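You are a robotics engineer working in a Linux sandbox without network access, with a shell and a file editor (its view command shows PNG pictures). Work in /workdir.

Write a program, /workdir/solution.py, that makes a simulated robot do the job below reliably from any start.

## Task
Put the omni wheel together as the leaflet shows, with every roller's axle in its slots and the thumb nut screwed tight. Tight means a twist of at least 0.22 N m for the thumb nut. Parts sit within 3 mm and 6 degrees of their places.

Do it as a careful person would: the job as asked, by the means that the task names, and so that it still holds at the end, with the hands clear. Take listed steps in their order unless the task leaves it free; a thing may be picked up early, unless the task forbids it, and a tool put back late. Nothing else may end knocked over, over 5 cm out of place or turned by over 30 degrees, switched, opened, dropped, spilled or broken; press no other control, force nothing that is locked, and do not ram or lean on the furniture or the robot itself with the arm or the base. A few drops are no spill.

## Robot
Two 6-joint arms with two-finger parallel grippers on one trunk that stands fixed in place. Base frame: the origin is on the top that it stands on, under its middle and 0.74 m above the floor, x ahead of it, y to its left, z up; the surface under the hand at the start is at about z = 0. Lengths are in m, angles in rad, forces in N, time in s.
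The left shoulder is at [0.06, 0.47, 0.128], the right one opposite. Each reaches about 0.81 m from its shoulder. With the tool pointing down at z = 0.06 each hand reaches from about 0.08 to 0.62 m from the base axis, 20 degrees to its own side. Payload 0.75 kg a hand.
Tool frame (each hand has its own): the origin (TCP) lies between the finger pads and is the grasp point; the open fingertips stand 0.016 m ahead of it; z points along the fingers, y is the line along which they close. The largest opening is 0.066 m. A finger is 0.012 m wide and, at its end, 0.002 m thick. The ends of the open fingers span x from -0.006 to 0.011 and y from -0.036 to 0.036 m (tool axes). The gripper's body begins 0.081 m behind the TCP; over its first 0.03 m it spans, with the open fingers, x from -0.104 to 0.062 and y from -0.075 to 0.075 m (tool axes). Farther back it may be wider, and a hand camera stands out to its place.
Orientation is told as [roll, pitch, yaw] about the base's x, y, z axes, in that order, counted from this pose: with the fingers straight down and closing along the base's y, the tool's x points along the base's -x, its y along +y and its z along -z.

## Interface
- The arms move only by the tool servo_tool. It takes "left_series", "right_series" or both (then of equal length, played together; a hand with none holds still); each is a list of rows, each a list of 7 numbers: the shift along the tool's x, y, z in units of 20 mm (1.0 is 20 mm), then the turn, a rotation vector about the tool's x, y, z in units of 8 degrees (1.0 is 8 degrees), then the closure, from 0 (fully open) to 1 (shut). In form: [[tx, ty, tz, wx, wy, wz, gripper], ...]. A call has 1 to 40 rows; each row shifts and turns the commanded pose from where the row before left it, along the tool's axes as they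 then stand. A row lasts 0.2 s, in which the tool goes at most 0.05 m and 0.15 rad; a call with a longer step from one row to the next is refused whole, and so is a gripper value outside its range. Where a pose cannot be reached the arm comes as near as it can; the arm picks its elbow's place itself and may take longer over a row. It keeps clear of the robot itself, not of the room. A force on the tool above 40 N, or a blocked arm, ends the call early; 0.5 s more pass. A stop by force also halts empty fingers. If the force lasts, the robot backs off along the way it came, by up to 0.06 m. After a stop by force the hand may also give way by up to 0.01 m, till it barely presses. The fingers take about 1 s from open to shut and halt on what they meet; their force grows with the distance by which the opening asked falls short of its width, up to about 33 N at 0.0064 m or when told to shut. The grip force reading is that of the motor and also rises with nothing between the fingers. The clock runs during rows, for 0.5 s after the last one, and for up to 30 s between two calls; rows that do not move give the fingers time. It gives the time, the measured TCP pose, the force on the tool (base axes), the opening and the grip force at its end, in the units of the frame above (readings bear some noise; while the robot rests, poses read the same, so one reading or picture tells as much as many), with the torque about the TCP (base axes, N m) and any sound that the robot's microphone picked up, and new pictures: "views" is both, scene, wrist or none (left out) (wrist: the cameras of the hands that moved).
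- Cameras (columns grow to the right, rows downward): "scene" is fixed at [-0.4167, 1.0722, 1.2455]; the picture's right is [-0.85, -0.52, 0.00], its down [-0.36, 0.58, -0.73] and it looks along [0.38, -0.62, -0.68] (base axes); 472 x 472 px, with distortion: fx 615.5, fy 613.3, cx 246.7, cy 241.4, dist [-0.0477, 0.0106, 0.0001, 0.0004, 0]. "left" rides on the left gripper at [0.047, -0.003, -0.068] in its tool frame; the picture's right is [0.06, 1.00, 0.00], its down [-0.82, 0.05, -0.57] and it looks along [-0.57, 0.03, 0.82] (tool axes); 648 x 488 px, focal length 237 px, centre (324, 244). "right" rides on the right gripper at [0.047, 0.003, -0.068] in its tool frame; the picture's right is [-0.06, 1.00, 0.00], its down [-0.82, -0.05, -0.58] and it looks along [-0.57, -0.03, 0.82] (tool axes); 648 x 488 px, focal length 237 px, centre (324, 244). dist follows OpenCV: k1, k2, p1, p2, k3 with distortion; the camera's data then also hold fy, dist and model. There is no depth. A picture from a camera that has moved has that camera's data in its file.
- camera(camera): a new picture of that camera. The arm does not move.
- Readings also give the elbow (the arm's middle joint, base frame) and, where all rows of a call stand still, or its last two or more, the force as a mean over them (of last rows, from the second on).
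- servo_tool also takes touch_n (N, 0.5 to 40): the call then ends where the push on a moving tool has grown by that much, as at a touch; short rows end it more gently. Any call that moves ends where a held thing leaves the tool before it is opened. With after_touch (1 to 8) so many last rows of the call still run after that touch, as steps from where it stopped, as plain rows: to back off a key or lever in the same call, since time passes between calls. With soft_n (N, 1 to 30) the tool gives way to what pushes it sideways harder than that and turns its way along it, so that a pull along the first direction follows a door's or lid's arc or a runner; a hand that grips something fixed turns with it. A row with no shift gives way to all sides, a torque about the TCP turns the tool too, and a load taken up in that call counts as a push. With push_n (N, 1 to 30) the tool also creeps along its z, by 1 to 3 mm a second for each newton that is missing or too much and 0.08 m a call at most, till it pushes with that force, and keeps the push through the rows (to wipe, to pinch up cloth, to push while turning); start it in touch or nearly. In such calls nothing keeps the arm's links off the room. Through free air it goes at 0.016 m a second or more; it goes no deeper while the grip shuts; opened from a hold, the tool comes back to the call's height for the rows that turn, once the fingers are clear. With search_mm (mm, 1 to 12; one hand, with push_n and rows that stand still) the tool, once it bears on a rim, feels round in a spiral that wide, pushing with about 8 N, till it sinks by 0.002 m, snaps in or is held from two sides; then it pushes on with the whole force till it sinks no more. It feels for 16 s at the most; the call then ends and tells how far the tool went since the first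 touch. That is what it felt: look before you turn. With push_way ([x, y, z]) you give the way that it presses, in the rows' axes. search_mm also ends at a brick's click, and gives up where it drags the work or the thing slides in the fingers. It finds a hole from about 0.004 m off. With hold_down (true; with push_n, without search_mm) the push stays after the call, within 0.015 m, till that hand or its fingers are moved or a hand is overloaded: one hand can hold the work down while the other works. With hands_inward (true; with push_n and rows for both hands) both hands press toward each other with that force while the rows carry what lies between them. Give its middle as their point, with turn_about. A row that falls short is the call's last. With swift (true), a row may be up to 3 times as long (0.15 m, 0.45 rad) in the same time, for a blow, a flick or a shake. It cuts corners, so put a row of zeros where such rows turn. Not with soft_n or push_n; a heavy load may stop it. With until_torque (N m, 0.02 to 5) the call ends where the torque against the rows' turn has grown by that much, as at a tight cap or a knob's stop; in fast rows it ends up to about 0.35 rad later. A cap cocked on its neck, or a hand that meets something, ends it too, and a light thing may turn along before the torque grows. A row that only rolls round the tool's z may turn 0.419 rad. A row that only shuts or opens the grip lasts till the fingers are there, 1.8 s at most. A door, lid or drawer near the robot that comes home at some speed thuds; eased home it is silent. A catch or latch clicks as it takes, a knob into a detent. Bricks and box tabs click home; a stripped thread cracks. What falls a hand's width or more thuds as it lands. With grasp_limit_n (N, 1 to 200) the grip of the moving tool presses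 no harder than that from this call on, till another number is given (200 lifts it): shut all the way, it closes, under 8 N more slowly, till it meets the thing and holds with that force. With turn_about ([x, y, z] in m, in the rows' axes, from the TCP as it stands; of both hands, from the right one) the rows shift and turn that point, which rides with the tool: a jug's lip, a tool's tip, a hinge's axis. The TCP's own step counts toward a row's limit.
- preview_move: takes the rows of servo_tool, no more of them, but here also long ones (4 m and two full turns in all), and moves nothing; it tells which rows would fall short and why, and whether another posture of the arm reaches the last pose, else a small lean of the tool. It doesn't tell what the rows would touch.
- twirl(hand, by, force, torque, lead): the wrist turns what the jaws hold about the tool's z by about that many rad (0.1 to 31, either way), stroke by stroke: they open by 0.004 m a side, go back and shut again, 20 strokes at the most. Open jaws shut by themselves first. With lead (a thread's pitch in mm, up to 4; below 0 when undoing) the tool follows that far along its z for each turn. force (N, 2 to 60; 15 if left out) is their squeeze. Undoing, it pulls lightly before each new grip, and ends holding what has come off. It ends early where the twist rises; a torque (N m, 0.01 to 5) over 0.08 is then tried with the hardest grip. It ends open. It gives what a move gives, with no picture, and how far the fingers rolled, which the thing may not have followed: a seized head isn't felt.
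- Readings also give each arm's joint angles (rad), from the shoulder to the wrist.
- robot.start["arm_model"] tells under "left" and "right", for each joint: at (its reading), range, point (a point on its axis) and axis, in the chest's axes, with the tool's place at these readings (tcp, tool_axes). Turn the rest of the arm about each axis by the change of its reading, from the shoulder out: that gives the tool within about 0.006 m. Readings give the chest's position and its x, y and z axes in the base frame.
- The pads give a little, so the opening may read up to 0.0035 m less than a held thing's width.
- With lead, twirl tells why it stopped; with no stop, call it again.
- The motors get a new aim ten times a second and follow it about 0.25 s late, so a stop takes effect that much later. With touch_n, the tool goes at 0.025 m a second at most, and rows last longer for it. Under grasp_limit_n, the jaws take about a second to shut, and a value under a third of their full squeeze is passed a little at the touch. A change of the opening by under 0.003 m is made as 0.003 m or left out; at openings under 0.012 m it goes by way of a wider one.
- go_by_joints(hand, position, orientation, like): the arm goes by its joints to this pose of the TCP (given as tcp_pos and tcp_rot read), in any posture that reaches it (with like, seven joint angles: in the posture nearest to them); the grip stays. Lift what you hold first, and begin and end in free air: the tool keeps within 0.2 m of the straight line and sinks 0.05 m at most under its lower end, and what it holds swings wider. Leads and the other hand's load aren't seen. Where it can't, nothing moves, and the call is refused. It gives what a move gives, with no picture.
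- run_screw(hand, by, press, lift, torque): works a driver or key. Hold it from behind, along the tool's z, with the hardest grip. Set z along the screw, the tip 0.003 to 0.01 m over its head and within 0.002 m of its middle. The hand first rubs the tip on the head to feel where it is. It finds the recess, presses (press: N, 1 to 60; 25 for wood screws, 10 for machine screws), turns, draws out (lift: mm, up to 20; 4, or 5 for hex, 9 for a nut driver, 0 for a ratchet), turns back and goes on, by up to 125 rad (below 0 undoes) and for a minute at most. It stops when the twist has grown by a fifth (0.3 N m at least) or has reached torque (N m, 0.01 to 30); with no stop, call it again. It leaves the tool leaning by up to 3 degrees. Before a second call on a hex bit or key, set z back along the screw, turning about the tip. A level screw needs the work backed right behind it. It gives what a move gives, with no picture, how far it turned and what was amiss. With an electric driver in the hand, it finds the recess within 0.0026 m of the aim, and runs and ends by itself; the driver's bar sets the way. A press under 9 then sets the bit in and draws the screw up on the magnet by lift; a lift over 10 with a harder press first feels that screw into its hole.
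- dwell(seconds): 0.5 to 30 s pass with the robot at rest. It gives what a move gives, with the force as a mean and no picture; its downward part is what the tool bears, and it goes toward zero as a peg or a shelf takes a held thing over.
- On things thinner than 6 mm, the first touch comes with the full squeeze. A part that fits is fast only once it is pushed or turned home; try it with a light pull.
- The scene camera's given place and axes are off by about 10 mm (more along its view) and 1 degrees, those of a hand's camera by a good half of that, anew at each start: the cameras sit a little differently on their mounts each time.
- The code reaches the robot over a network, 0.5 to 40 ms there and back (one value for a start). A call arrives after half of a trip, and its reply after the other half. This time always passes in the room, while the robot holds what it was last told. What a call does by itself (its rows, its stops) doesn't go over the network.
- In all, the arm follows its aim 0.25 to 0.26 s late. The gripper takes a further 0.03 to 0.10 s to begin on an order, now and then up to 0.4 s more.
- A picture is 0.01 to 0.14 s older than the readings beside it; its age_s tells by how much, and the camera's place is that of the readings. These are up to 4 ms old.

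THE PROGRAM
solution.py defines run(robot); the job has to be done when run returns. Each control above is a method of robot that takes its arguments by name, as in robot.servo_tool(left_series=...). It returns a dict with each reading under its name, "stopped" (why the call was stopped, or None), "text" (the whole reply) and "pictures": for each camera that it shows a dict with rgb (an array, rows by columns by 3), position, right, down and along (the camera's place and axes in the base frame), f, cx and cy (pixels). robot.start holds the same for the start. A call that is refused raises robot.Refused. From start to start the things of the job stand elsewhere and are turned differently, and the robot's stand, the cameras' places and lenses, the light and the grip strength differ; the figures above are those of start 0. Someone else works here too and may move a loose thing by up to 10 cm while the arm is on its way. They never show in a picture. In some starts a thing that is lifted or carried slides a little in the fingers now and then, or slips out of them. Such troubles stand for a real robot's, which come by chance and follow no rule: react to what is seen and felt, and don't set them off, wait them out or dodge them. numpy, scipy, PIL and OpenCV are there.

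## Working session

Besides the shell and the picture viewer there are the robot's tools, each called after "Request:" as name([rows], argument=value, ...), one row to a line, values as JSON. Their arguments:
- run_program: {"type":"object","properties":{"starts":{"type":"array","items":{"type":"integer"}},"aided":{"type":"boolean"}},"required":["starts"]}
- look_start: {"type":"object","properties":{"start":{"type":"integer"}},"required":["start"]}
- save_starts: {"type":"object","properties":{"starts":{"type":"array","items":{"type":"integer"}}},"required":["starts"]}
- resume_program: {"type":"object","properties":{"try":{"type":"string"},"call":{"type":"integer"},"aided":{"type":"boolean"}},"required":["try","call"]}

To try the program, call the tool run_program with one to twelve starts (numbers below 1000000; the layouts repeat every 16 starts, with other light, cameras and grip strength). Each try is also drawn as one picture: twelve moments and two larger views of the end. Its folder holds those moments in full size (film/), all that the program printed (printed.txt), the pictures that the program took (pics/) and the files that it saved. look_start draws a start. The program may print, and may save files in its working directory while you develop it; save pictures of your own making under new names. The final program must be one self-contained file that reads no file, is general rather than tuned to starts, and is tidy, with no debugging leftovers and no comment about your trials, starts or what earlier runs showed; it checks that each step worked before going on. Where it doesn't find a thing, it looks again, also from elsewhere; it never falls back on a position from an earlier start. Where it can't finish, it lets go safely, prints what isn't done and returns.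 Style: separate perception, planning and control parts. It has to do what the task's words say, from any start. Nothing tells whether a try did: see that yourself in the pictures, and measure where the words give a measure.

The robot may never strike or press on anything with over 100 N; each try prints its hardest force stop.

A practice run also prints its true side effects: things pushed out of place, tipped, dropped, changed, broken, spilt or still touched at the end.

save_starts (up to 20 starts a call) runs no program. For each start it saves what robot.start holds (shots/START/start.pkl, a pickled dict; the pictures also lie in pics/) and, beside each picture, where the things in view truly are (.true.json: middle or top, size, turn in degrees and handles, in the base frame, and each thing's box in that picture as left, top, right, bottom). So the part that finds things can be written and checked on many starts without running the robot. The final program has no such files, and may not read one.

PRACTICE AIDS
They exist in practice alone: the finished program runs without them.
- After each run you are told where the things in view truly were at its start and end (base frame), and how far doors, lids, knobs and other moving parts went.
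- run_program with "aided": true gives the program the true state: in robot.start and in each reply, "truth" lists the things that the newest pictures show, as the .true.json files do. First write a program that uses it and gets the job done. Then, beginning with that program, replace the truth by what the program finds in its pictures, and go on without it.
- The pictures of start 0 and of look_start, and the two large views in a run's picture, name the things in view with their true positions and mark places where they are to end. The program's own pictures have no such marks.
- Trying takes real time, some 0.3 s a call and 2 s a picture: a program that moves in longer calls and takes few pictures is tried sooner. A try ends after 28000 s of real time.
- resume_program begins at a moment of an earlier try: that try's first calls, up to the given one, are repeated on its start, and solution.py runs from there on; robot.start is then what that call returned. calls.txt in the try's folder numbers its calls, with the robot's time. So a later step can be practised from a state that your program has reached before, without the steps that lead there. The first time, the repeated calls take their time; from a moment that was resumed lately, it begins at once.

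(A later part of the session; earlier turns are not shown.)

```bash
cd /workdir; cat src/a_geometry.py src/b_parts.py
```

```text
"""Assembles the omni wheel: hub, five rollers, blue plate, five rollers, black plate, thumb nut.

Lengths are in millimetres and angles in radians, except where the robot is called.
A pose is a 4x4 matrix; a twist is a rotation vector followed by a shift, in the pose's own axes.
"""
from dataclasses import dataclass, field
from functools import cached_property, partial
from itertools import product

import cv2
import numpy as np
from scipy.optimize import linear_sum_assignment
from scipy.spatial import ConvexHull
from scipy.spatial.transform import Rotation

cv2.setNumThreads(1)
DEG = np.pi / 180
UP = np.array([0.0, 0.0, 1.0])
SIDES = ("left", "right")


class Setback(Exception):
    """A step did not work; it may be tried again."""


# ======================================================================================
# Geometry
# ======================================================================================

def turn(axis, angle):
    """Poses that turn about coordinate axis 0, 1 or 2; the angle may be an array."""
    angle = np.asarray(angle, float)
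    out = np.tile(np.eye(4), angle.shape + (1, 1))
    i, j = (axis + 1) % 3, (axis + 2) % 3
    out[..., i, i] = out[..., j, j] = np.cos(angle)
    out[..., j, i] = np.sin(angle)
    out[..., i, j] = -np.sin(angle)
    return out


def shift(x=0.0, y=0.0, z=0.0):
    out = np.eye(4)
    out[:3, 3] = x, y, z
    return out


def pose_of(axes, place):
    out = shift(*place)
    out[:3, :3] = axes
    return out


def inverse(pose):
    return np.linalg.inv(pose)


def carry(pose, points):
    """Points (n x 3) taken through one pose or a stack of poses."""
    return np.asarray(points, float) @ np.swapaxes(pose[..., :3, :3], -1, -2) + pose[..., None, :3, 3]


def twisted(twist):
    return pose_of(Rotation.from_rotvec(twist[:3]).as_matrix(), twist[3:])


def twist_between(start, end):
    step = inverse(start) @ end
    return np.concatenate([Rotation.from_matrix(step[..., :3, :3]).as_rotvec(), step[..., :3, 3]], -1)


def unit(vectors):
    return vectors / (np.linalg.norm(vectors, axis=-1, keepdims=True) + 1e-12)


def wrap(angle, period=2 * np.pi):
    return (angle + period / 2) % period - period / 2


def heading(vector):
    return np.arctan2(vector[1], vector[0])


def apart(a, b):
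    """Level distance between two poses."""
    return float(np.linalg.norm(a[:2, 3] - b[:2, 3]))


def slant(pose):
    """Angle between a pose's z axis and the vertical."""
    return float(np.arccos(np.clip(pose[2, 2], -1, 1)))


# ======================================================================================
# Arm kinematics; joints are waist, shoulder, elbow, forearm roll, wrist pitch, wrist roll
# ======================================================================================

UPPER_ARM = (59.55, 0.0, 300.0)
FOREARM = 300.0
HAND = 199.7
JOINT_LOW = np.array([-2.9, -1.7, 0.5, -2.9, 0.35, -2.85])
JOINT_HIGH = np.array([2.9, 1.17, 3.0, 2.9, 2.12, 2.85])
TOOL_ON_WRIST = shift(HAND) @ turn(1, np.pi / 2)
TOOL_DOWN = turn(1, np.pi)


def link_poses(shoulder, joints):
    """Poses of elbow, wrist and tool."""
    q = np.moveaxis(np.asarray(joints, float), -1, 0)
    elbow = shift(*shoulder) @ turn(2, q[0]) @ turn(1, q[1]) @ shift(*UPPER_ARM) @ turn(1, q[2] - np.pi / 2)
    wrist = elbow @ shift(FOREARM)
    return elbow, wrist, wrist @ turn(0, q[3]) @ turn(1, q[4]) @ turn(0, q[5]) @ TOOL_ON_WRIST


def tool_pose(shoulder, joints):
    return link_poses(shoulder, joints)[2]


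def joints_for(shoulder, tool):
    """Elbow-up joint angles for one tool pose or a stack; NaN where it is out of reach."""
    wrist = tool @ inverse(TOOL_ON_WRIST)
    x, y, z = np.moveaxis(wrist[..., :3, 3] - shoulder, -1, 0)
    span, upper = np.sqrt(x * x + y * y + z * z), np.linalg.norm(UPPER_ARM)
    with np.errstate(invalid="ignore"):
        at_shoulder = np.arccos((upper ** 2 + span ** 2 - FOREARM ** 2) / (2 * upper * span))
        at_wrist = np.arccos((FOREARM ** 2 + span ** 2 - upper ** 2) / (2 * FOREARM * span))
    waist, rise = np.arctan2(y, x), np.arcsin(z / span)
    lift = np.arctan2(UPPER_ARM[2], UPPER_ARM[0]) - rise - at_shoulder
    dip = at_wrist - rise
    rest = turn(1, -dip) @ turn(2, -waist) @ wrist
    return np.stack([waist, lift, dip - lift + np.pi / 2,
                     np.arctan2(rest[..., 1, 0], -rest[..., 2, 0]),
                     np.arccos(np.clip(rest[..., 0, 0], -1, 1)),
                     np.arctan2(rest[..., 0, 1], rest[..., 0, 2])], -1)


def joint_slack(joints):
    """Least distance of any joint from its limits; negative beyond them or out of reach."""
    return np.nan_to_num(np.minimum(joints - JOINT_LOW, JOINT_HIGH - joints).min(-1), nan=-1.0)


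def gravity_load(joints):
    """The torques (N m) with which the arm's own weight pulls on its joints."""
    q = np.moveaxis(np.asarray(joints, float), -1, 0)
    dip = q[1] + q[2] - np.pi / 2
    wrist = 0.9 * (np.cos(dip) * np.cos(q[4]) * np.cos(q[3]) - np.sin(dip) * np.sin(q[4]))
    roll = 0.9 * -np.cos(dip) * np.sin(q[4]) * np.sin(q[3])
    hand = 0.9 * (np.cos(dip) * np.cos(q[4]) - np.sin(dip) * np.sin(q[4]) * np.cos(q[3]))
    elbow = hand + 4.0 * np.cos(dip)
    lift = elbow + 6.4 * np.sin(q[1] + np.arctan2(UPPER_ARM[0], UPPER_ARM[2]))
    return np.stack([0 * lift, lift, elbow, roll, wrist, 0 * lift], -1)


# ======================================================================================
# Models of the parts; each has its own axis as z, and a star has a pocket on its x axis
# ======================================================================================

STEP = 72 * DEG                    # from one pocket to the next
RIM, CORE = 64.0, 25.0
SPOKE_HALF, POCKET_HALF = 6.4, 18.6
SLOT_RADIUS, SLOT_HALF, SLOT_END, SLOT_DEPTH = 52.0, 2.83, 25.1, 5.4
BARREL, BARREL_END, BARREL_HALF, FILLET = 14.0, 11.55, 18.0, 1.95
AXLE, AXLE_HALF = 2.4, 24.5
HUB_TOP, POST_RADIUS, POST_TOP, STUD_TOP = 18.25, 7.95, 71.15, 84.1
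BLUE_STEP, BLUE_TOP, BLUE_BOSS = 11.2, 29.55, 40.65
BLACK_TOP, BLACK_BOSS = 11.3, 23.4
BORE = 8.2
NUT_RADIUS, NUT_COLLAR, NUT_TOP = 17.0, 4.0, 14.0
PITCH, THREAD_START = 1.25, 7.5    # of the stud, and how far above its place the nut takes the thread
LEAFLET_HALF, LEAFLET_DEPTH, LEAFLET_HEIGHT = 210.0, 193.0, 265.0
HOLDER_BOARD, HOLDER_SEAT = 4.0, 21.0        # heights of a holder's floor and of a roller's axis in it
SLOTTED_TOP = {"hub": HUB_TOP, "blue": BLUE_TOP}
HEIGHT = {"hub": HUB_TOP, "blue": BLUE_BOSS, "black": BLACK_BOSS, "nut": NUT_TOP}
ON_HUB = {"hub": np.eye(4), "blue": shift(z=HUB_TOP) @ turn(2, STEP / 2),
          "black": shift(z=HUB_TOP + BLUE_TOP) @ turn(2, STEP / 2), "nut": shift(z=POST_TOP)}
LYING = turn(1, np.pi / 2)         # from a roller's site, whose x is along the axle and whose z is up


def seat(name, pocket):
    """A roller's site in a slotted star's own axes; its y points to the post."""
    return turn(2, pocket * STEP) @ shift(SLOT_RADIUS, 0, SLOTTED_TOP[name] - SLOT_DEPTH + AXLE) @ turn(2, np.pi / 2)


def site_of(roller):
    axle = roller[:3, 2]
    across = unit(np.cross(UP, axle))
    return pose_of(np.c_[axle, across, np.cross(axle, across)], roller[:3, 3])


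def stroke(start, end, count):
    """Points and directions along a straight edge, short of its corners."""
    start, end = np.array(start, float), np.array(end, float)
    margin = min(0.25, 0.8 / np.linalg.norm(end - start))
    share = margin + (1 - 2 * margin) * (np.arange(count) + 0.5) / count
    return np.c_[start + np.outer(share, end - start), np.tile(unit(end - start), (count, 1))]


def ring(radius, z, count, start=0.0, end=2 * np.pi):
    """Points and directions along a level arc."""
    a = start + (end - start) * (np.arange(count) + 0.5) / count
    return np.c_[radius * np.cos(a), radius * np.sin(a), np.full(count, z), -np.sin(a), np.cos(a), 0 * a]


def prism(outline, low, high):
    return np.array([[x, y, z] for x, y in outline for z in (low, high)], float)


def polygon(radius, corners):
    a = np.arange(corners) * 2 * np.pi / corners
    return radius * np.c_[np.cos(a), np.sin(a)]


class Shape:
    """A rigid part: sharp edges, round flanks (rows of z, radius, slope) and convex blocks."""

    orange = False

    def __init__(self, edges, blocks, flanks=()):
        self.edges = np.vstack(edges)
        self.flanks = np.vstack([np.empty((0, 3)), *flanks])
        faces = [np.unique(ConvexHull(block).equations.round(5), axis=0) for block in blocks]
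        self.faces = np.vstack(faces)
        self.first_face = np.cumsum([0] + [len(f) for f in faces[:-1]])

    def contour(self, eye):
        """Edge points and directions, with the outlines of the round flanks as seen from the eye."""
        z, radius, slope = self.flanks.T
        swing = np.arccos(np.clip((radius + slope * (eye[2] - z)) / max(np.hypot(*eye[:2]), 1e-6), -1, 1))
        rows = [self.edges]
        for a in (heading(eye) + swing, heading(eye) - swing):
            c, s = np.cos(a), np.sin(a)
            rows.append(np.c_[radius * c, radius * s, z, slope * c, slope * s, np.ones_like(z)])
        rows = np.vstack(rows)
        return rows[:, :3], rows[:, 3:]

    def hides(self, points, eye, grow):
        """Which points lie behind the part, grown by a margin, as seen from the eye."""
        here = points @ self.faces[:, :3].T + self.faces[:, 3] - grow
        there = self.faces[:, :3] @ eye + self.faces[:, 3] - grow
        with np.errstate(divide="ignore", invalid="ignore"):
            crossing = here / (here - there)
        enter = np.where(here > 0, np.where(there > 0, np.inf, crossing), 0.0)
        leave = np.where((here <= 0) & (there > 0), crossing, 1.0)
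        return (np.maximum.reduceat(enter, self.first_face, 1)
                < np.minimum.reduceat(leave, self.first_face, 1)).any(1)


def flank(radius, low, high, count):
    return np.c_[np.linspace(low, high, count), np.full(count, radius), np.zeros(count)]


def star(low, high, slotted, twist=0.0):
    """Edges and blocks of a five-spoked star."""
    along = np.array([np.cos(STEP / 2), np.sin(STEP / 2)])
    across = np.array([along[1], -along[0]]) * SPOKE_HALF
    root = along * np.sqrt(CORE ** 2 - SPOKE_HALF ** 2) + across
    neck = along * (POCKET_HALF - across[1]) / along[1] + across
    tip = np.array([np.sqrt(RIM ** 2 - POCKET_HALF ** 2), POCKET_HALF])
    half = [stroke([*tip, low], [*tip, high], 3)]
    for z in (low, high):
        half += [ring(CORE, z, 2, 0, heading(root)), stroke([*root, z], [*neck, z], 5),
                 ring(RIM, z, 7, heading(tip) + 0.01, STEP / 2)]
        if slotted and z == high:
            inner, outer = SLOT_RADIUS - SLOT_HALF, SLOT_RADIUS + SLOT_HALF
            path = [neck, (inner, POCKET_HALF), (inner, SLOT_END), (outer, SLOT_END), (outer, POCKET_HALF), tip]
            half += [stroke([*a, z], [*b, z], n) for a, b, n in zip(path, path[1:], (5, 2, 2, 2, 3))]
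        else:
            half.append(stroke([*neck, z], [*tip, z], 8))
    half = np.vstack(half)
    sector = np.vstack([half, half * [1, -1, 1, 1, -1, 1]])
    side = np.array([neck, tip, ring(RIM, 0, 1, heading(tip), STEP / 2)[0, :2], along * RIM])
    head = np.vstack([side, 2 * np.outer(side @ along, along) - side])
    stem = [across, -across, neck, neck - 2 * across]
    edges, blocks = [], [prism(polygon(CORE, 15), low, high)]
    for k in range(5):
        spin = turn(2, twist + k * STEP)
        edges.append(np.c_[carry(spin, sector[:, :3]), carry(spin, sector[:, 3:])])
        blocks += [carry(spin, prism(outline, low, high)) for outline in (head, stem)]
    return edges, blocks


def hub_shape():
    edges, blocks = star(0, HUB_TOP, True)
    edges += [ring(POST_RADIUS, HUB_TOP, 14), ring(5.46, POST_TOP, 10), ring(3.0, STUD_TOP, 8)]
    blocks += [prism(polygon(POST_RADIUS, 12), HUB_TOP, 67.8), prism(polygon(3.9, 8), 67.8, 82.5)]
    return Shape(edges, blocks, [flank(POST_RADIUS, HUB_TOP + 3, 65, 14), flank(3.9, 73, 81, 4)])


def bossed(edges, blocks, radius, low, high):
    edges = edges + [ring(radius, low, 24), ring(radius, high, 28), ring(BORE, high, 16)]
    return Shape(edges, blocks + [prism(polygon(radius, 18), low, high)], [flank(radius, low + 2, high - 2, 3)])


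def blue_shape():
    lower, upper = star(0, BLUE_STEP, False, STEP / 2), star(BLUE_STEP, BLUE_TOP, True)
    return bossed(lower[0] + upper[0], lower[1] + upper[1], 15.0, BLUE_TOP, BLUE_BOSS)


class RollerShape(Shape):
    """An orange barrel with rounded rims on an axle; only the barrel's outline is looked for."""

    orange = True

    def __init__(self):
        bulge = (BARREL - BARREL_END) / BARREL_HALF ** 2
        z = np.linspace(-1, 1, 28) * (BARREL_HALF - FILLET)
        flanks = [np.c_[z, BARREL - bulge * z ** 2, -2 * bulge * z]]
        barrel = np.vstack([prism(polygon(BARREL - bulge * h ** 2 - 0.5 * (h > 15), 14), -h, h)
                            for h in (BARREL_HALF - 0.4, 10.0, 3.0)])
        super().__init__([np.empty((0, 6))], [barrel, prism(polygon(AXLE, 6), -AXLE_HALF, AXLE_HALF)], flanks)
        self.rims = np.vstack([ring(BARREL_END - 0.75 * FILLET, end * (BARREL_HALF - FILLET), 36) for end in (-1, 1)])

    def contour(self, eye):
        points, directions = super().contour(eye)
        centres, tangents = self.rims[:, :3], self.rims[:, 3:]
        normals = unit(np.cross(tangents, centres - eye))
        normals *= np.sign(normals[:, 2:] * centres[:, 2:])
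        outline = ((normals * unit(centres * [1, 1, 0])).sum(1) > -0.1) & (np.abs(normals[:, 2]) > 0.3)
        return np.vstack([points, centres + FILLET * normals]), np.vstack([directions, tangents * outline[:, None]])


def nut_shape():
    corners = polygon(NUT_RADIUS, 12)
    edges = [stroke([*corners[k - 1], z], [*corners[k], z], 4) for k in range(12) for z in (NUT_COLLAR, NUT_TOP)]
    edges += [stroke([*c, NUT_COLLAR], [*c, NUT_TOP], 3) for c in corners] + [ring(4.2, NUT_TOP, 14)]
    return Shape(edges, [prism(corners, NUT_COLLAR, NUT_TOP)])


def leaflet_shape():
    """The leaflet stands like a tent; its origin is the middle of its front foot and x points behind it."""
    left, right = ([(0, y, 0), (LEAFLET_DEPTH / 2, y, LEAFLET_HEIGHT), (LEAFLET_DEPTH, y, 0)]
                   for y in (LEAFLET_HALF, -LEAFLET_HALF))
    edges = [stroke(left[0], right[0], 60), stroke(*left[:2], 30), stroke(*right[:2], 30)]
    return Shape(edges, [np.array(left + right)])


SHAPES = {"leaflet": leaflet_shape(), "hub": hub_shape(), "blue": blue_shape(),
          "black": bossed(*star(0, BLACK_TOP, False), 21.0, BLACK_TOP, BLACK_BOSS),
          "roller": RollerShape(), "nut": nut_shape()}

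# One finger in the tool's axes, with y counted outward from the inner face of its tip.
FINGER_TIP = 16.0
FINGER_EDGES = np.vstack([stroke((-2.5, 0, 16), (-24.3, 6.05, -45), 30), stroke((7.6, 0, 16), (-2.5, 0, 16), 6),
                          stroke((7.6, 1.43, 16), (15.7, 19.8, -25), 30)])
FINGER_BLOCKS = (
    np.array([[-2.5, 0, 16], [7.6, 0, 16], [7.6, 1.4, 16], [-2.5, 1.4, 16],
              [-17.2, 4.1, -25], [15.7, 4.1, -25], [15.7, 19.8, -25], [-17.2, 19.8, -25]]),
    np.array([[-17.2, 4.1, -25], [15.7, 4.1, -25], [15.7, 19.8, -25], [-17.2, 19.8, -25],
              [24, 28, -36], [24, 5, -36], [26, 36, -55], [-32, 36, -66], [-32, 8, -66], [26, 8, -55]]))


def on_both_fingers(points, opening):
    moved = np.asarray(points, float) + [0, opening / 2, 0]
    return moved, moved * [1, -1, 1]
```

```bash
cd /workdir; cat src/c_perception.py
```

```text
# ======================================================================================
# Perception: one picture at a time
# ======================================================================================

WORK_AREA = (-80.0, 660.0, -600.0, 600.0)       # x from, x to, y from, y to
MAP_CELL = 3.0
LONG_REACH = (5, 4, 3, 2, 1.5, 1, 1)            # pixels within which a fit looks for edges, stage by stage


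def sample(image, pixels):
    """Interpolated values of an image at pixel positions of any shape."""
    flat = pixels.reshape(-1, 2).astype(np.float32)
    grid = np.resize(flat, (-(-len(flat) // 1024), 1024, 2))
    values = cv2.remap(image, grid, None, cv2.INTER_LINEAR, borderMode=cv2.BORDER_CONSTANT)
    return values.reshape(-1, *image.shape[2:])[:len(flat)].reshape(pixels.shape[:-1] + image.shape[2:])


@dataclass
class Fit:
    pose: np.ndarray            # of the part in the camera's axes
    certainty: np.ndarray       # inverse covariance of its twist
    support: float              # share of its visible edge points that lie on an edge of the picture
    count: int                  # how many do


class View:
    """A picture of a hand's camera, with the arm's state when it was taken."""

    def __init__(self, picture, joints, opening, eye, blocked=()):
        self.rgb, self.focal = picture["rgb"], picture["f"]
        self.centre = np.array([picture["cx"], picture["cy"]]) - 0.5
        self.joints, self.opening, self.eye = joints, opening, eye
        self.blocked = blocked      # further convex blocks, in the tool's axes, that are in the way

    @property
    def pose(self):
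        return self.eye.pose(self.joints)

    def project(self, points):
        return points[..., :2] / np.maximum(points[..., 2:], 3.0) * self.focal + self.centre

    def pixels_of(self, points):
        """Where points of the base frame show."""
        return self.project(carry(inverse(self.pose), points))

    def point_at(self, pixel, height):
        """Where a pixel's ray meets a level plane."""
        pose = self.pose
        ray = pose[:3, :3] @ np.r_[(pixel - self.centre) / self.focal, 1]
        return pose[:3, 3] + ray * (height - pose[2, 3]) / min(ray[2], -1e-3)

    @cached_property
    def clear(self):
        """1 where the hand does not block the sight."""
        mask = np.ones(self.rgb.shape[:2], np.uint8)
        fingers = [block for part in FINGER_BLOCKS for block in on_both_fingers(part, self.opening)]
        for block in (*fingers, *self.blocked):
            corners = self.project(carry(inverse(self.eye.mount), block))
            cv2.fillConvexPoly(mask, cv2.convexHull(np.round(corners).astype(np.int32)), 0)
        return cv2.erode(mask, np.ones((7, 7)), borderValue=0).astype(np.float32)

    @cached_property
    def image(self):
        """The picture, smoothed a little and brought to a common brightness."""
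        level = np.percentile(self.rgb[:190:4, ::4, 1], 60)
        return cv2.GaussianBlur(self.rgb.astype(np.float32), (0, 0), 0.6) * np.float32(130 / max(level, 30))

    @cached_property
    def tint(self):
        """Logarithms of red over green and of blue over green."""
        logs = np.log(cv2.GaussianBlur(self.rgb.astype(np.float32), (0, 0), 1.0) + 4)
        return logs[..., ::2] - logs[..., 1:2]

    def coloured(self, name):
        """1 where the picture has the table's colour, or one that differs from it as a part's does."""
        red, blue = np.moveaxis(self.tint - self.eye.table_tint, -1, 0)
        if name == "table":
            mask = np.hypot(red, blue) < 0.19
        elif name == "orange":
            mask = (red > 0.72) & (blue < -0.3)
        elif name == "brass":
            mask = (red > 0.2) & (red < 0.65) & (blue < -0.6)
        else:
            mask = (blue > 0.45) & (blue - red > 0.5)
        return mask.astype(np.float32)

    @cached_property
    def orangeness(self):
        red, blue = np.moveaxis(self.tint - self.eye.table_tint, -1, 0)
        return (np.clip((red - 0.55) / 0.35, 0, 1) * np.clip((-blue - 0.1) / 0.3, 0, 1)).astype(np.float32)

    def orange_step(self, pixels, normals):
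        """How much more orange the picture is just inside an outline than just outside."""
        return sample(self.orangeness, pixels - 2 * normals) - sample(self.orangeness, pixels + 2 * normals)

    @cached_property
    def grain(self):
        """Edge direction of every pixel, as a vector of twice its angle; weak edges are short."""
        gx, gy = (cv2.Sobel(self.image, -1, *order) / 8 for order in ((1, 0), (0, 1)))
        xx, yy, xy = (gx * gx).sum(2), (gy * gy).sum(2), (gx * gy).sum(2)
        return cv2.GaussianBlur(np.dstack([xx - yy, 2 * xy]) / (xx + yy + 80)[..., None], (0, 0), 1.3)

    def normals(self, pose, points, directions):
        """Pixels of edge points, the edges' outward normals, and the pixels that a millimetre of edge takes."""
        pixels = self.project(carry(pose, points))
        along = self.project(carry(pose, points + directions)) - pixels
        normals = unit(along)[..., ::-1] * [-1, 1]
        inward = ((pixels - self.project(pose[:3, 3])) * normals).sum(1) < 0
        return pixels, np.where(inward[:, None], -normals, normals), np.linalg.norm(along, axis=-1)

    def visible(self, shape, pose, cover=(), masked=True):
        """Which of a part's contour points show. The cover lists other shapes with their poses."""
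        eye = inverse(pose)[:3, 3]
        points, directions = shape.contour(eye)
        pixels, _, length = self.normals(pose, points, directions)
        seen = (pixels > 4).all(1) & (pixels < np.array(self.rgb.shape[1::-1]) - 5).all(1)
        seen &= length * carry(pose, points)[:, 2] / self.focal > 0.2
        if masked:
            seen &= sample(self.clear, pixels) > 0.5
        for other, where, grow in [(shape, pose, -0.3)] + [(*item, 1.0) for item in cover]:
            if seen.any():
                local = inverse(where)
                seen[seen] = ~other.hides(carry(local @ pose, points[seen]), local[:3, 3], grow)
        return seen

    def nearest_edges(self, pixels, normals, reach, orange):
        """Offset along each normal to the likeliest edge, or outline of something orange, and its strength."""
        offsets = np.arange(-1, 1.001, 1 / (2 * np.ceil(2.2 * reach + 1))) * np.ceil(2.2 * reach + 1)
        line = pixels[:, None] + normals[:, None] * offsets[:, None]
        beside = normals[:, None, ::-1] * [-1, 1]
        profile = sum(sample(self.image, line + k * beside) for k in (-1, 0, 1)) / 3
        slope = np.linalg.norm(profile[:, 2:] - profile[:, :-2], axis=2)
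        before, here, after = slope[:, :-2], slope[:, 1:-1], slope[:, 2:]
        peak = (here > before) & (here >= after)
        place = offsets[2:-2] + peak * 0.25 * (before - after) / np.minimum(before - 2 * here + after, -1e-6)
        if orange:
            here = np.minimum(here, 40) * np.clip(2 * self.orange_step(line[:, 2:-2], normals[:, None]) - 0.4, 0, 1)
        best = np.arange(len(pixels)), (here * peak * np.exp(-0.5 * (place / reach) ** 2)).argmax(1)
        return place[best], (here * peak)[best]

    def fit(self, shape, start, spread, cover=(), masked=True, reaches=(3, 2, 1.3, 1, 1)):
        """Moves a part's pose until its edges lie on the picture's. The spread bounds it around the start."""
        pose, prior = start, np.diag(1 / np.asarray(spread, float) ** 2)
        for stage, reach in enumerate(reaches):
            if stage % 2 == 0:
                seen = self.visible(shape, pose, cover, masked)
            if seen.sum() < 12:
                return Fit(pose, np.zeros((6, 6)), 0.0, 0)
            points, directions = (part[seen] for part in shape.contour(inverse(pose)[:3, 3]))
            pixels, normals, _ = self.normals(pose, points, directions)
            offsets, strength = self.nearest_edges(pixels, normals, reach, shape.orange)
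            targets = pixels + normals * offsets[:, None]
            trust = (strength > 5) * strength ** 2 / (strength ** 2 + 15 ** 2)
            for _ in range(3):
                placed = carry(pose, points)
                miss = ((targets - self.project(placed)) * normals).sum(1)
                depth = np.maximum(placed[:, 2:], 3.0)
                pull = np.c_[normals, -(normals * placed[:, :2] / depth).sum(1)] * self.focal / depth @ pose[:3, :3]
                rows = np.c_[np.cross(points, pull), pull]
                weight = trust / (1 + (miss / (0.5 * reach)) ** 2) / 0.7 ** 2
                certainty = rows.T @ (rows * weight[:, None])
                pose = pose @ twisted(np.linalg.solve(
                    certainty + prior, rows.T @ (weight * miss) + prior @ twist_between(pose, start)))
        agree = (strength > 5) & (np.abs(miss) < np.maximum(0.6, (0.45 if shape.orange else 0.25) * self.focal / depth[:, 0]))
        return Fit(pose, certainty, float(agree.mean()), int(agree.sum()))

    def firm_fit(self, shape, start, spread, cover=()):
        """A fit that is taken up again, with a longer reach, if it has come to rest beside the edges."""
        found = self.fit(shape, start, spread, cover)
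        if not 0.25 < found.support < 0.8:
            return found
        return max(found, self.fit(shape, found.pose, spread, cover, reaches=LONG_REACH), key=lambda fit: fit.support)

    def search(self, shape, poses, shifts, cover=()):
        """The pose whose edges agree best with the picture, of the given ones moved by each of the shifts."""
        best, best_score = poses[0], -np.inf
        for pose in poses:
            seen = np.flatnonzero(self.visible(shape, pose, cover))
            if len(seen) < 12:
                continue
            points, directions = (part[seen[::1 + len(seen) // 130]] for part in shape.contour(inverse(pose)[:3, 3]))
            normals, pixels = self.normals(pose, points, directions)[1], self.project(carry(pose, points) + shifts[:, None])
            if shape.orange:
                score = self.orange_step(pixels, normals).sum(1) / (len(points) + 15)
            else:
                nx, ny = normals.T
                score = (sample(self.grain, pixels) * np.c_[nx * nx - ny * ny, 2 * nx * ny]).sum((1, 2)) / (len(points) + 15)
            if score.max() > best_score:
                best, best_score = shift(*shifts[score.argmax()]) @ pose, score.max()
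        return best

    def shifts_around(self, pose, sideways, deep):
        """A grid of shifts across and along the line of sight to a pose, in steps of about two pixels."""
        sight, distance = unit(pose[:3, 3]), np.linalg.norm(pose[:3, 3])
        right = unit(np.cross([0, 1, 0], sight))
        step = max(2.2 * pose[2, 3] / self.focal, sideways / 9)
        across = np.arange(-np.ceil(sideways / step), np.ceil(sideways / step) + 1) * step
        along = np.linspace(-deep, deep, 1 + 2 * int(deep / (0.03 * distance) + 0.5)) * (deep > 0.015 * distance)
        return np.array(list(product(across, across, along))) @ np.array([right, np.cross(sight, right), sight])

    def from_above(self, mask, height):
        """A mask of the picture as a map of the work area on a level plane; rows are y, columns x."""
        x0, x1, y0, y1 = WORK_AREA
        plane = np.array([[MAP_CELL, 0, x0], [0, MAP_CELL, y0], [0, 0, height], [0, 0, 1]])
        lens = np.array([[self.focal, 0, self.centre[0]], [0, self.focal, self.centre[1]], [0, 0, 1]])
        mapping = lens @ (inverse(self.pose) @ plane)[:3]
        size = int((x1 - x0) / MAP_CELL), int((y1 - y0) / MAP_CELL)
        depth = mapping[2, 0] * np.arange(size[0]) + mapping[2, 1] * np.arange(size[1])[:, None] + mapping[2, 2]
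        flags = cv2.INTER_LINEAR | cv2.WARP_INVERSE_MAP
        return cv2.warpPerspective(mask, mapping, size, flags=flags) * (depth > 20).astype(np.float32)

    def outline_mask(self, points):
        """1 within the outline of these points of the base frame."""
        mask = np.zeros(self.rgb.shape[:2], np.float32)
        corners = np.clip(self.pixels_of(points), -2e4, 2e4)
        return cv2.fillConvexPoly(mask, cv2.convexHull(np.round(corners).astype(np.int32)), 1.0)


def find_mount(views):
    """The camera's true pose on its hand, from the open fingers in several pictures."""
    first, told = views[0], views[0].eye.mount
    mean = np.mean([view.rgb for view in views], 0)
    blend = View({"rgb": mean, "f": first.focal, "cx": first.centre[0] + 0.5, "cy": first.centre[1] + 0.5},
                 first.joints, first.opening, first.eye)
    points = np.vstack(on_both_fingers(FINGER_EDGES[:, :3], first.opening))
    directions = np.vstack(on_both_fingers(FINGER_EDGES[:, 3:], 0))
    along = blend.project(carry(inverse(told), points + directions)) - blend.project(carry(inverse(told), points))
    normals = unit(along)[:, ::-1] * [-1, 1] * np.r_[np.ones(36), -np.ones(30), -np.ones(36), np.ones(30)][:, None]
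    grey = np.sqrt(cv2.GaussianBlur(mean.mean(2).astype(np.float32), (0, 0), 0.8) * 255)
    slope = np.dstack([cv2.Sobel(grey, -1, 1, 0), cv2.Sobel(grey, -1, 0, 1)]) / 8
    slope = cv2.GaussianBlur(slope / (np.linalg.norm(slope, axis=2, keepdims=True) + 6), (0, 0), 2.5)
    across = np.arange(-15, 15.1, 1.25)
    shifts = np.array(list(product(across, across, np.arange(-27, 27.1, 1.8))))
    pixels = blend.project(carry(inverse(told), points[::3]).astype(np.float32) + shifts[:, None].astype(np.float32))
    start = shift(*shifts[(sample(slope, pixels) * normals[::3]).sum((1, 2)).argmax()]) @ inverse(told)
    fingers = Shape([np.c_[points, directions]], [prism(polygon(1, 3), 0, 1)])
    found = blend.fit(fingers, start, [0.02] * 3 + [10] * 3, masked=False, reaches=LONG_REACH)
    return inverse(found.pose) if found.support > 0.5 else told


def find_table_tint(views):
    """The commonest tint on the middle of the table."""
    grid = np.array(list(product(np.arange(100, 400, 6.0), np.arange(-350, 350, 6.0), [0])))
    tints = np.vstack([sample(view.tint, pixels)[sample(view.clear, pixels) > 0.5]
                       for view in views for pixels in [view.pixels_of(grid)]])
    middle = np.median(tints, 0)
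    for _ in range(3):
        middle = np.median(tints[np.linalg.norm(tints - middle, axis=1) < 0.2], 0)
    return middle


def match_pattern(wanted, known, patterns, least=0.55):
    """Places on a map where a pattern of +1 (wanted) and -1 (not wanted) fits: (score, x, y, pattern)."""
    signed = (2 * wanted - 1) * known
    scores = []
    for pattern in patterns:
        weight = pattern / np.where(pattern > 0, 2 * (pattern > 0).sum(), 2 * (pattern < 0).sum())
        weight = weight.astype(np.float32)
        seen = cv2.filter2D(known, -1, np.abs(weight), borderType=cv2.BORDER_CONSTANT)
        scores.append(cv2.filter2D(signed, -1, weight, borderType=cv2.BORDER_CONSTANT) / np.maximum(seen, 0.8))
    best = np.max(scores, 0)
    smooth = cv2.GaussianBlur(best, (0, 0), 1.0) + best
    peaks = np.argwhere((best > least) & (smooth == cv2.dilate(smooth, np.ones((15, 15)))))
    return sorted(((float(best[r, c]), WORK_AREA[0] + c * MAP_CELL, WORK_AREA[2] + r * MAP_CELL,
                    int(np.argmax([s[r, c] for s in scores]))) for r, c in peaks), reverse=True)


def polar_grid(radius):
    steps = np.arange(-np.ceil(radius / MAP_CELL), np.ceil(radius / MAP_CELL) + 1) * MAP_CELL
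    x, y = np.meshgrid(steps, steps)
    return np.hypot(x, y), np.arctan2(y, x)


def star_pattern(yaw):
    radius, angle = polar_grid(84)
    from_pocket = np.abs(wrap(angle - yaw, STEP))
    in_pocket = (radius * np.sin(from_pocket) < POCKET_HALF - 6) & (radius > CORE + 10)
    on_head = (radius * np.sin(from_pocket) > POCKET_HALF + 1) & (radius < RIM - 2)
    return (on_head | ((radius < CORE - 2) & (radius > 9))) * 1.0 - (in_pocket & (radius < 76)) - (
        (radius > 76) & (radius < 80))


def disc_pattern(inner, outer, clear_from, clear_to):
    radius = polar_grid(clear_to)[0]
    return ((radius >= inner) & (radius < outer)) * 1.0 - ((radius > clear_from) & (radius < clear_to))


def silhouette(view, name, on_table):
    """1 where a picture may show a star or the nut."""
    if name == "nut" and not on_table:
        return view.coloured("brass")
    if name == "blue":
        return np.maximum(view.coloured("blue"), view.coloured("orange"))
    others = ("table", "orange") if name == "nut" else ("table", "orange", "blue")
    return 1 - np.max([view.coloured(colour) for colour in others], 0)


def propose(views, ignored, name, base, on_table=True):
    """Scores and likely poses of a star or of the nut that stands at the given height, best first."""
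    if name == "blue":
        height, patterns = 20, [disc_pattern(10, 60, 74, 84)]
    elif name == "nut":
        height, patterns = 9, [disc_pattern(5 * on_table, 15, 25, 33)]
    else:
        height, patterns = 10, [star_pattern(k * STEP / 6) for k in range(6)]
    known = np.array([view.from_above(view.clear * (1 - mask), base + height) for view, mask in zip(views, ignored)])
    wanted = np.array([view.from_above(silhouette(view, name, on_table), base + height) for view in views])
    peaks = match_pattern((wanted * known).sum(0) / (known.sum(0) + 1e-6), np.minimum(known.sum(0) / min(len(views), 2), 1),
                          patterns, 0.45 if on_table else 0.2)
    return [(score, shift(x, y, base) @ turn(2, k * STEP / 6)) for score, x, y, k in peaks]


def tumbled(pose, most, step, spins):
    """A pose tilted all ways by up to an angle, in steps, and each of these turned by the spins (all in degrees)."""
    steps = np.arange(-(most // step), most // step + 1) * step * DEG
    tilts = [twisted(np.r_[x, y, 0, 0, 0, 0]) for x, y in product(steps, steps) if np.hypot(x, y) < (most + 1) * DEG]
    tilts = pose @ shift(z=10) @ np.array(tilts) @ shift(z=-10)
    return (tilts[:, None] @ turn(2, np.array(spins) * DEG)).reshape(-1, 4, 4)


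def orange_spots(view, ignore):
    """Middles of orange spots that are about as large as a roller and wholly in sight."""
    mask = cv2.morphologyEx((view.coloured("orange") * (1 - ignore)).astype(np.uint8), cv2.MORPH_OPEN, np.ones((3, 3)))
    count, _, stats, middles = cv2.connectedComponentsWithStats(mask)
    camera, spots = view.pose, []
    for k in range(1, count):
        point = view.point_at(middles[k], HOLDER_SEAT)
        sight = camera[:3, :3].T @ (point - camera[:3, 3])
        area = stats[k, cv2.CC_STAT_AREA] * sight[2] ** 3 / np.linalg.norm(sight) / view.focal ** 2
        inside = WORK_AREA[0] < point[0] < WORK_AREA[1] and WORK_AREA[2] < point[1] < WORK_AREA[3]
        if inside and 400 < area < 1500 and sample(view.clear, middles[k]) > 0.5:
            spots.append(middles[k])
    return spots


def orange_share(view, roller, cover=()):
    """How much of the open sight to a roller, given in the camera's axes, is orange."""
    points = carry(roller, [(x, y, z) for x, y in polygon(7, 4) for z in (-12, -6, 0, 6, 12)])
    towards = points - unit(points) * BARREL
    seen = sample(view.clear, view.project(points)) > 0.5
    for shape, pose in cover:
        seen &= ~shape.hides(carry(inverse(pose), towards), inverse(pose)[:3, 3], 0.0)
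    return float(sample(view.coloured("orange"), view.project(points[seen])).mean()) if seen.sum() > 3 else 0.0


def find_leaflet(views):
    """The leaflet's pose: the table must end along its foot and go on beside it."""
    lean = LEAFLET_DEPTH / 2 / LEAFLET_HEIGHT
    across = np.linspace(-1, 1, 12) * (LEAFLET_HALF - 12)
    board = [(lean * z, y, z) for y in across for z in (8, 30, 90)]
    table = [(x, y, 0) for y in across for x in (-12, -28)]
    table += [(x, side * (LEAFLET_HALF + gap), 0) for side in (-1, 1) for gap in (10, 28) for x in (-5, 0, 5)]
    points, sign = np.array(board + table), np.r_[-np.ones(len(board)) * 0.7, np.ones(len(table))]
    maps = [(2 * view.coloured("table") - 1) * view.clear for view in views]
    best, size = np.array([480.0, 0.0, 0.0]), np.array([160.0, 240.0, 36 * DEG])
    for _ in range(4):
        trials = best + size * np.array(list(product(*(np.linspace(-1, 1, n) for n in (17, 13, 13)))))
        poses = turn(2, trials[:, 2])
        poses[:, :2, 3] = trials[:, :2]
        placed = carry(poses, points)
        score = sum(sample(signed, view.pixels_of(placed)) @ sign for view, signed in zip(views, maps))
        best, size = trials[score.argmax()], size / 2.5
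    return shift(*best[:2]) @ turn(2, best[2])
```

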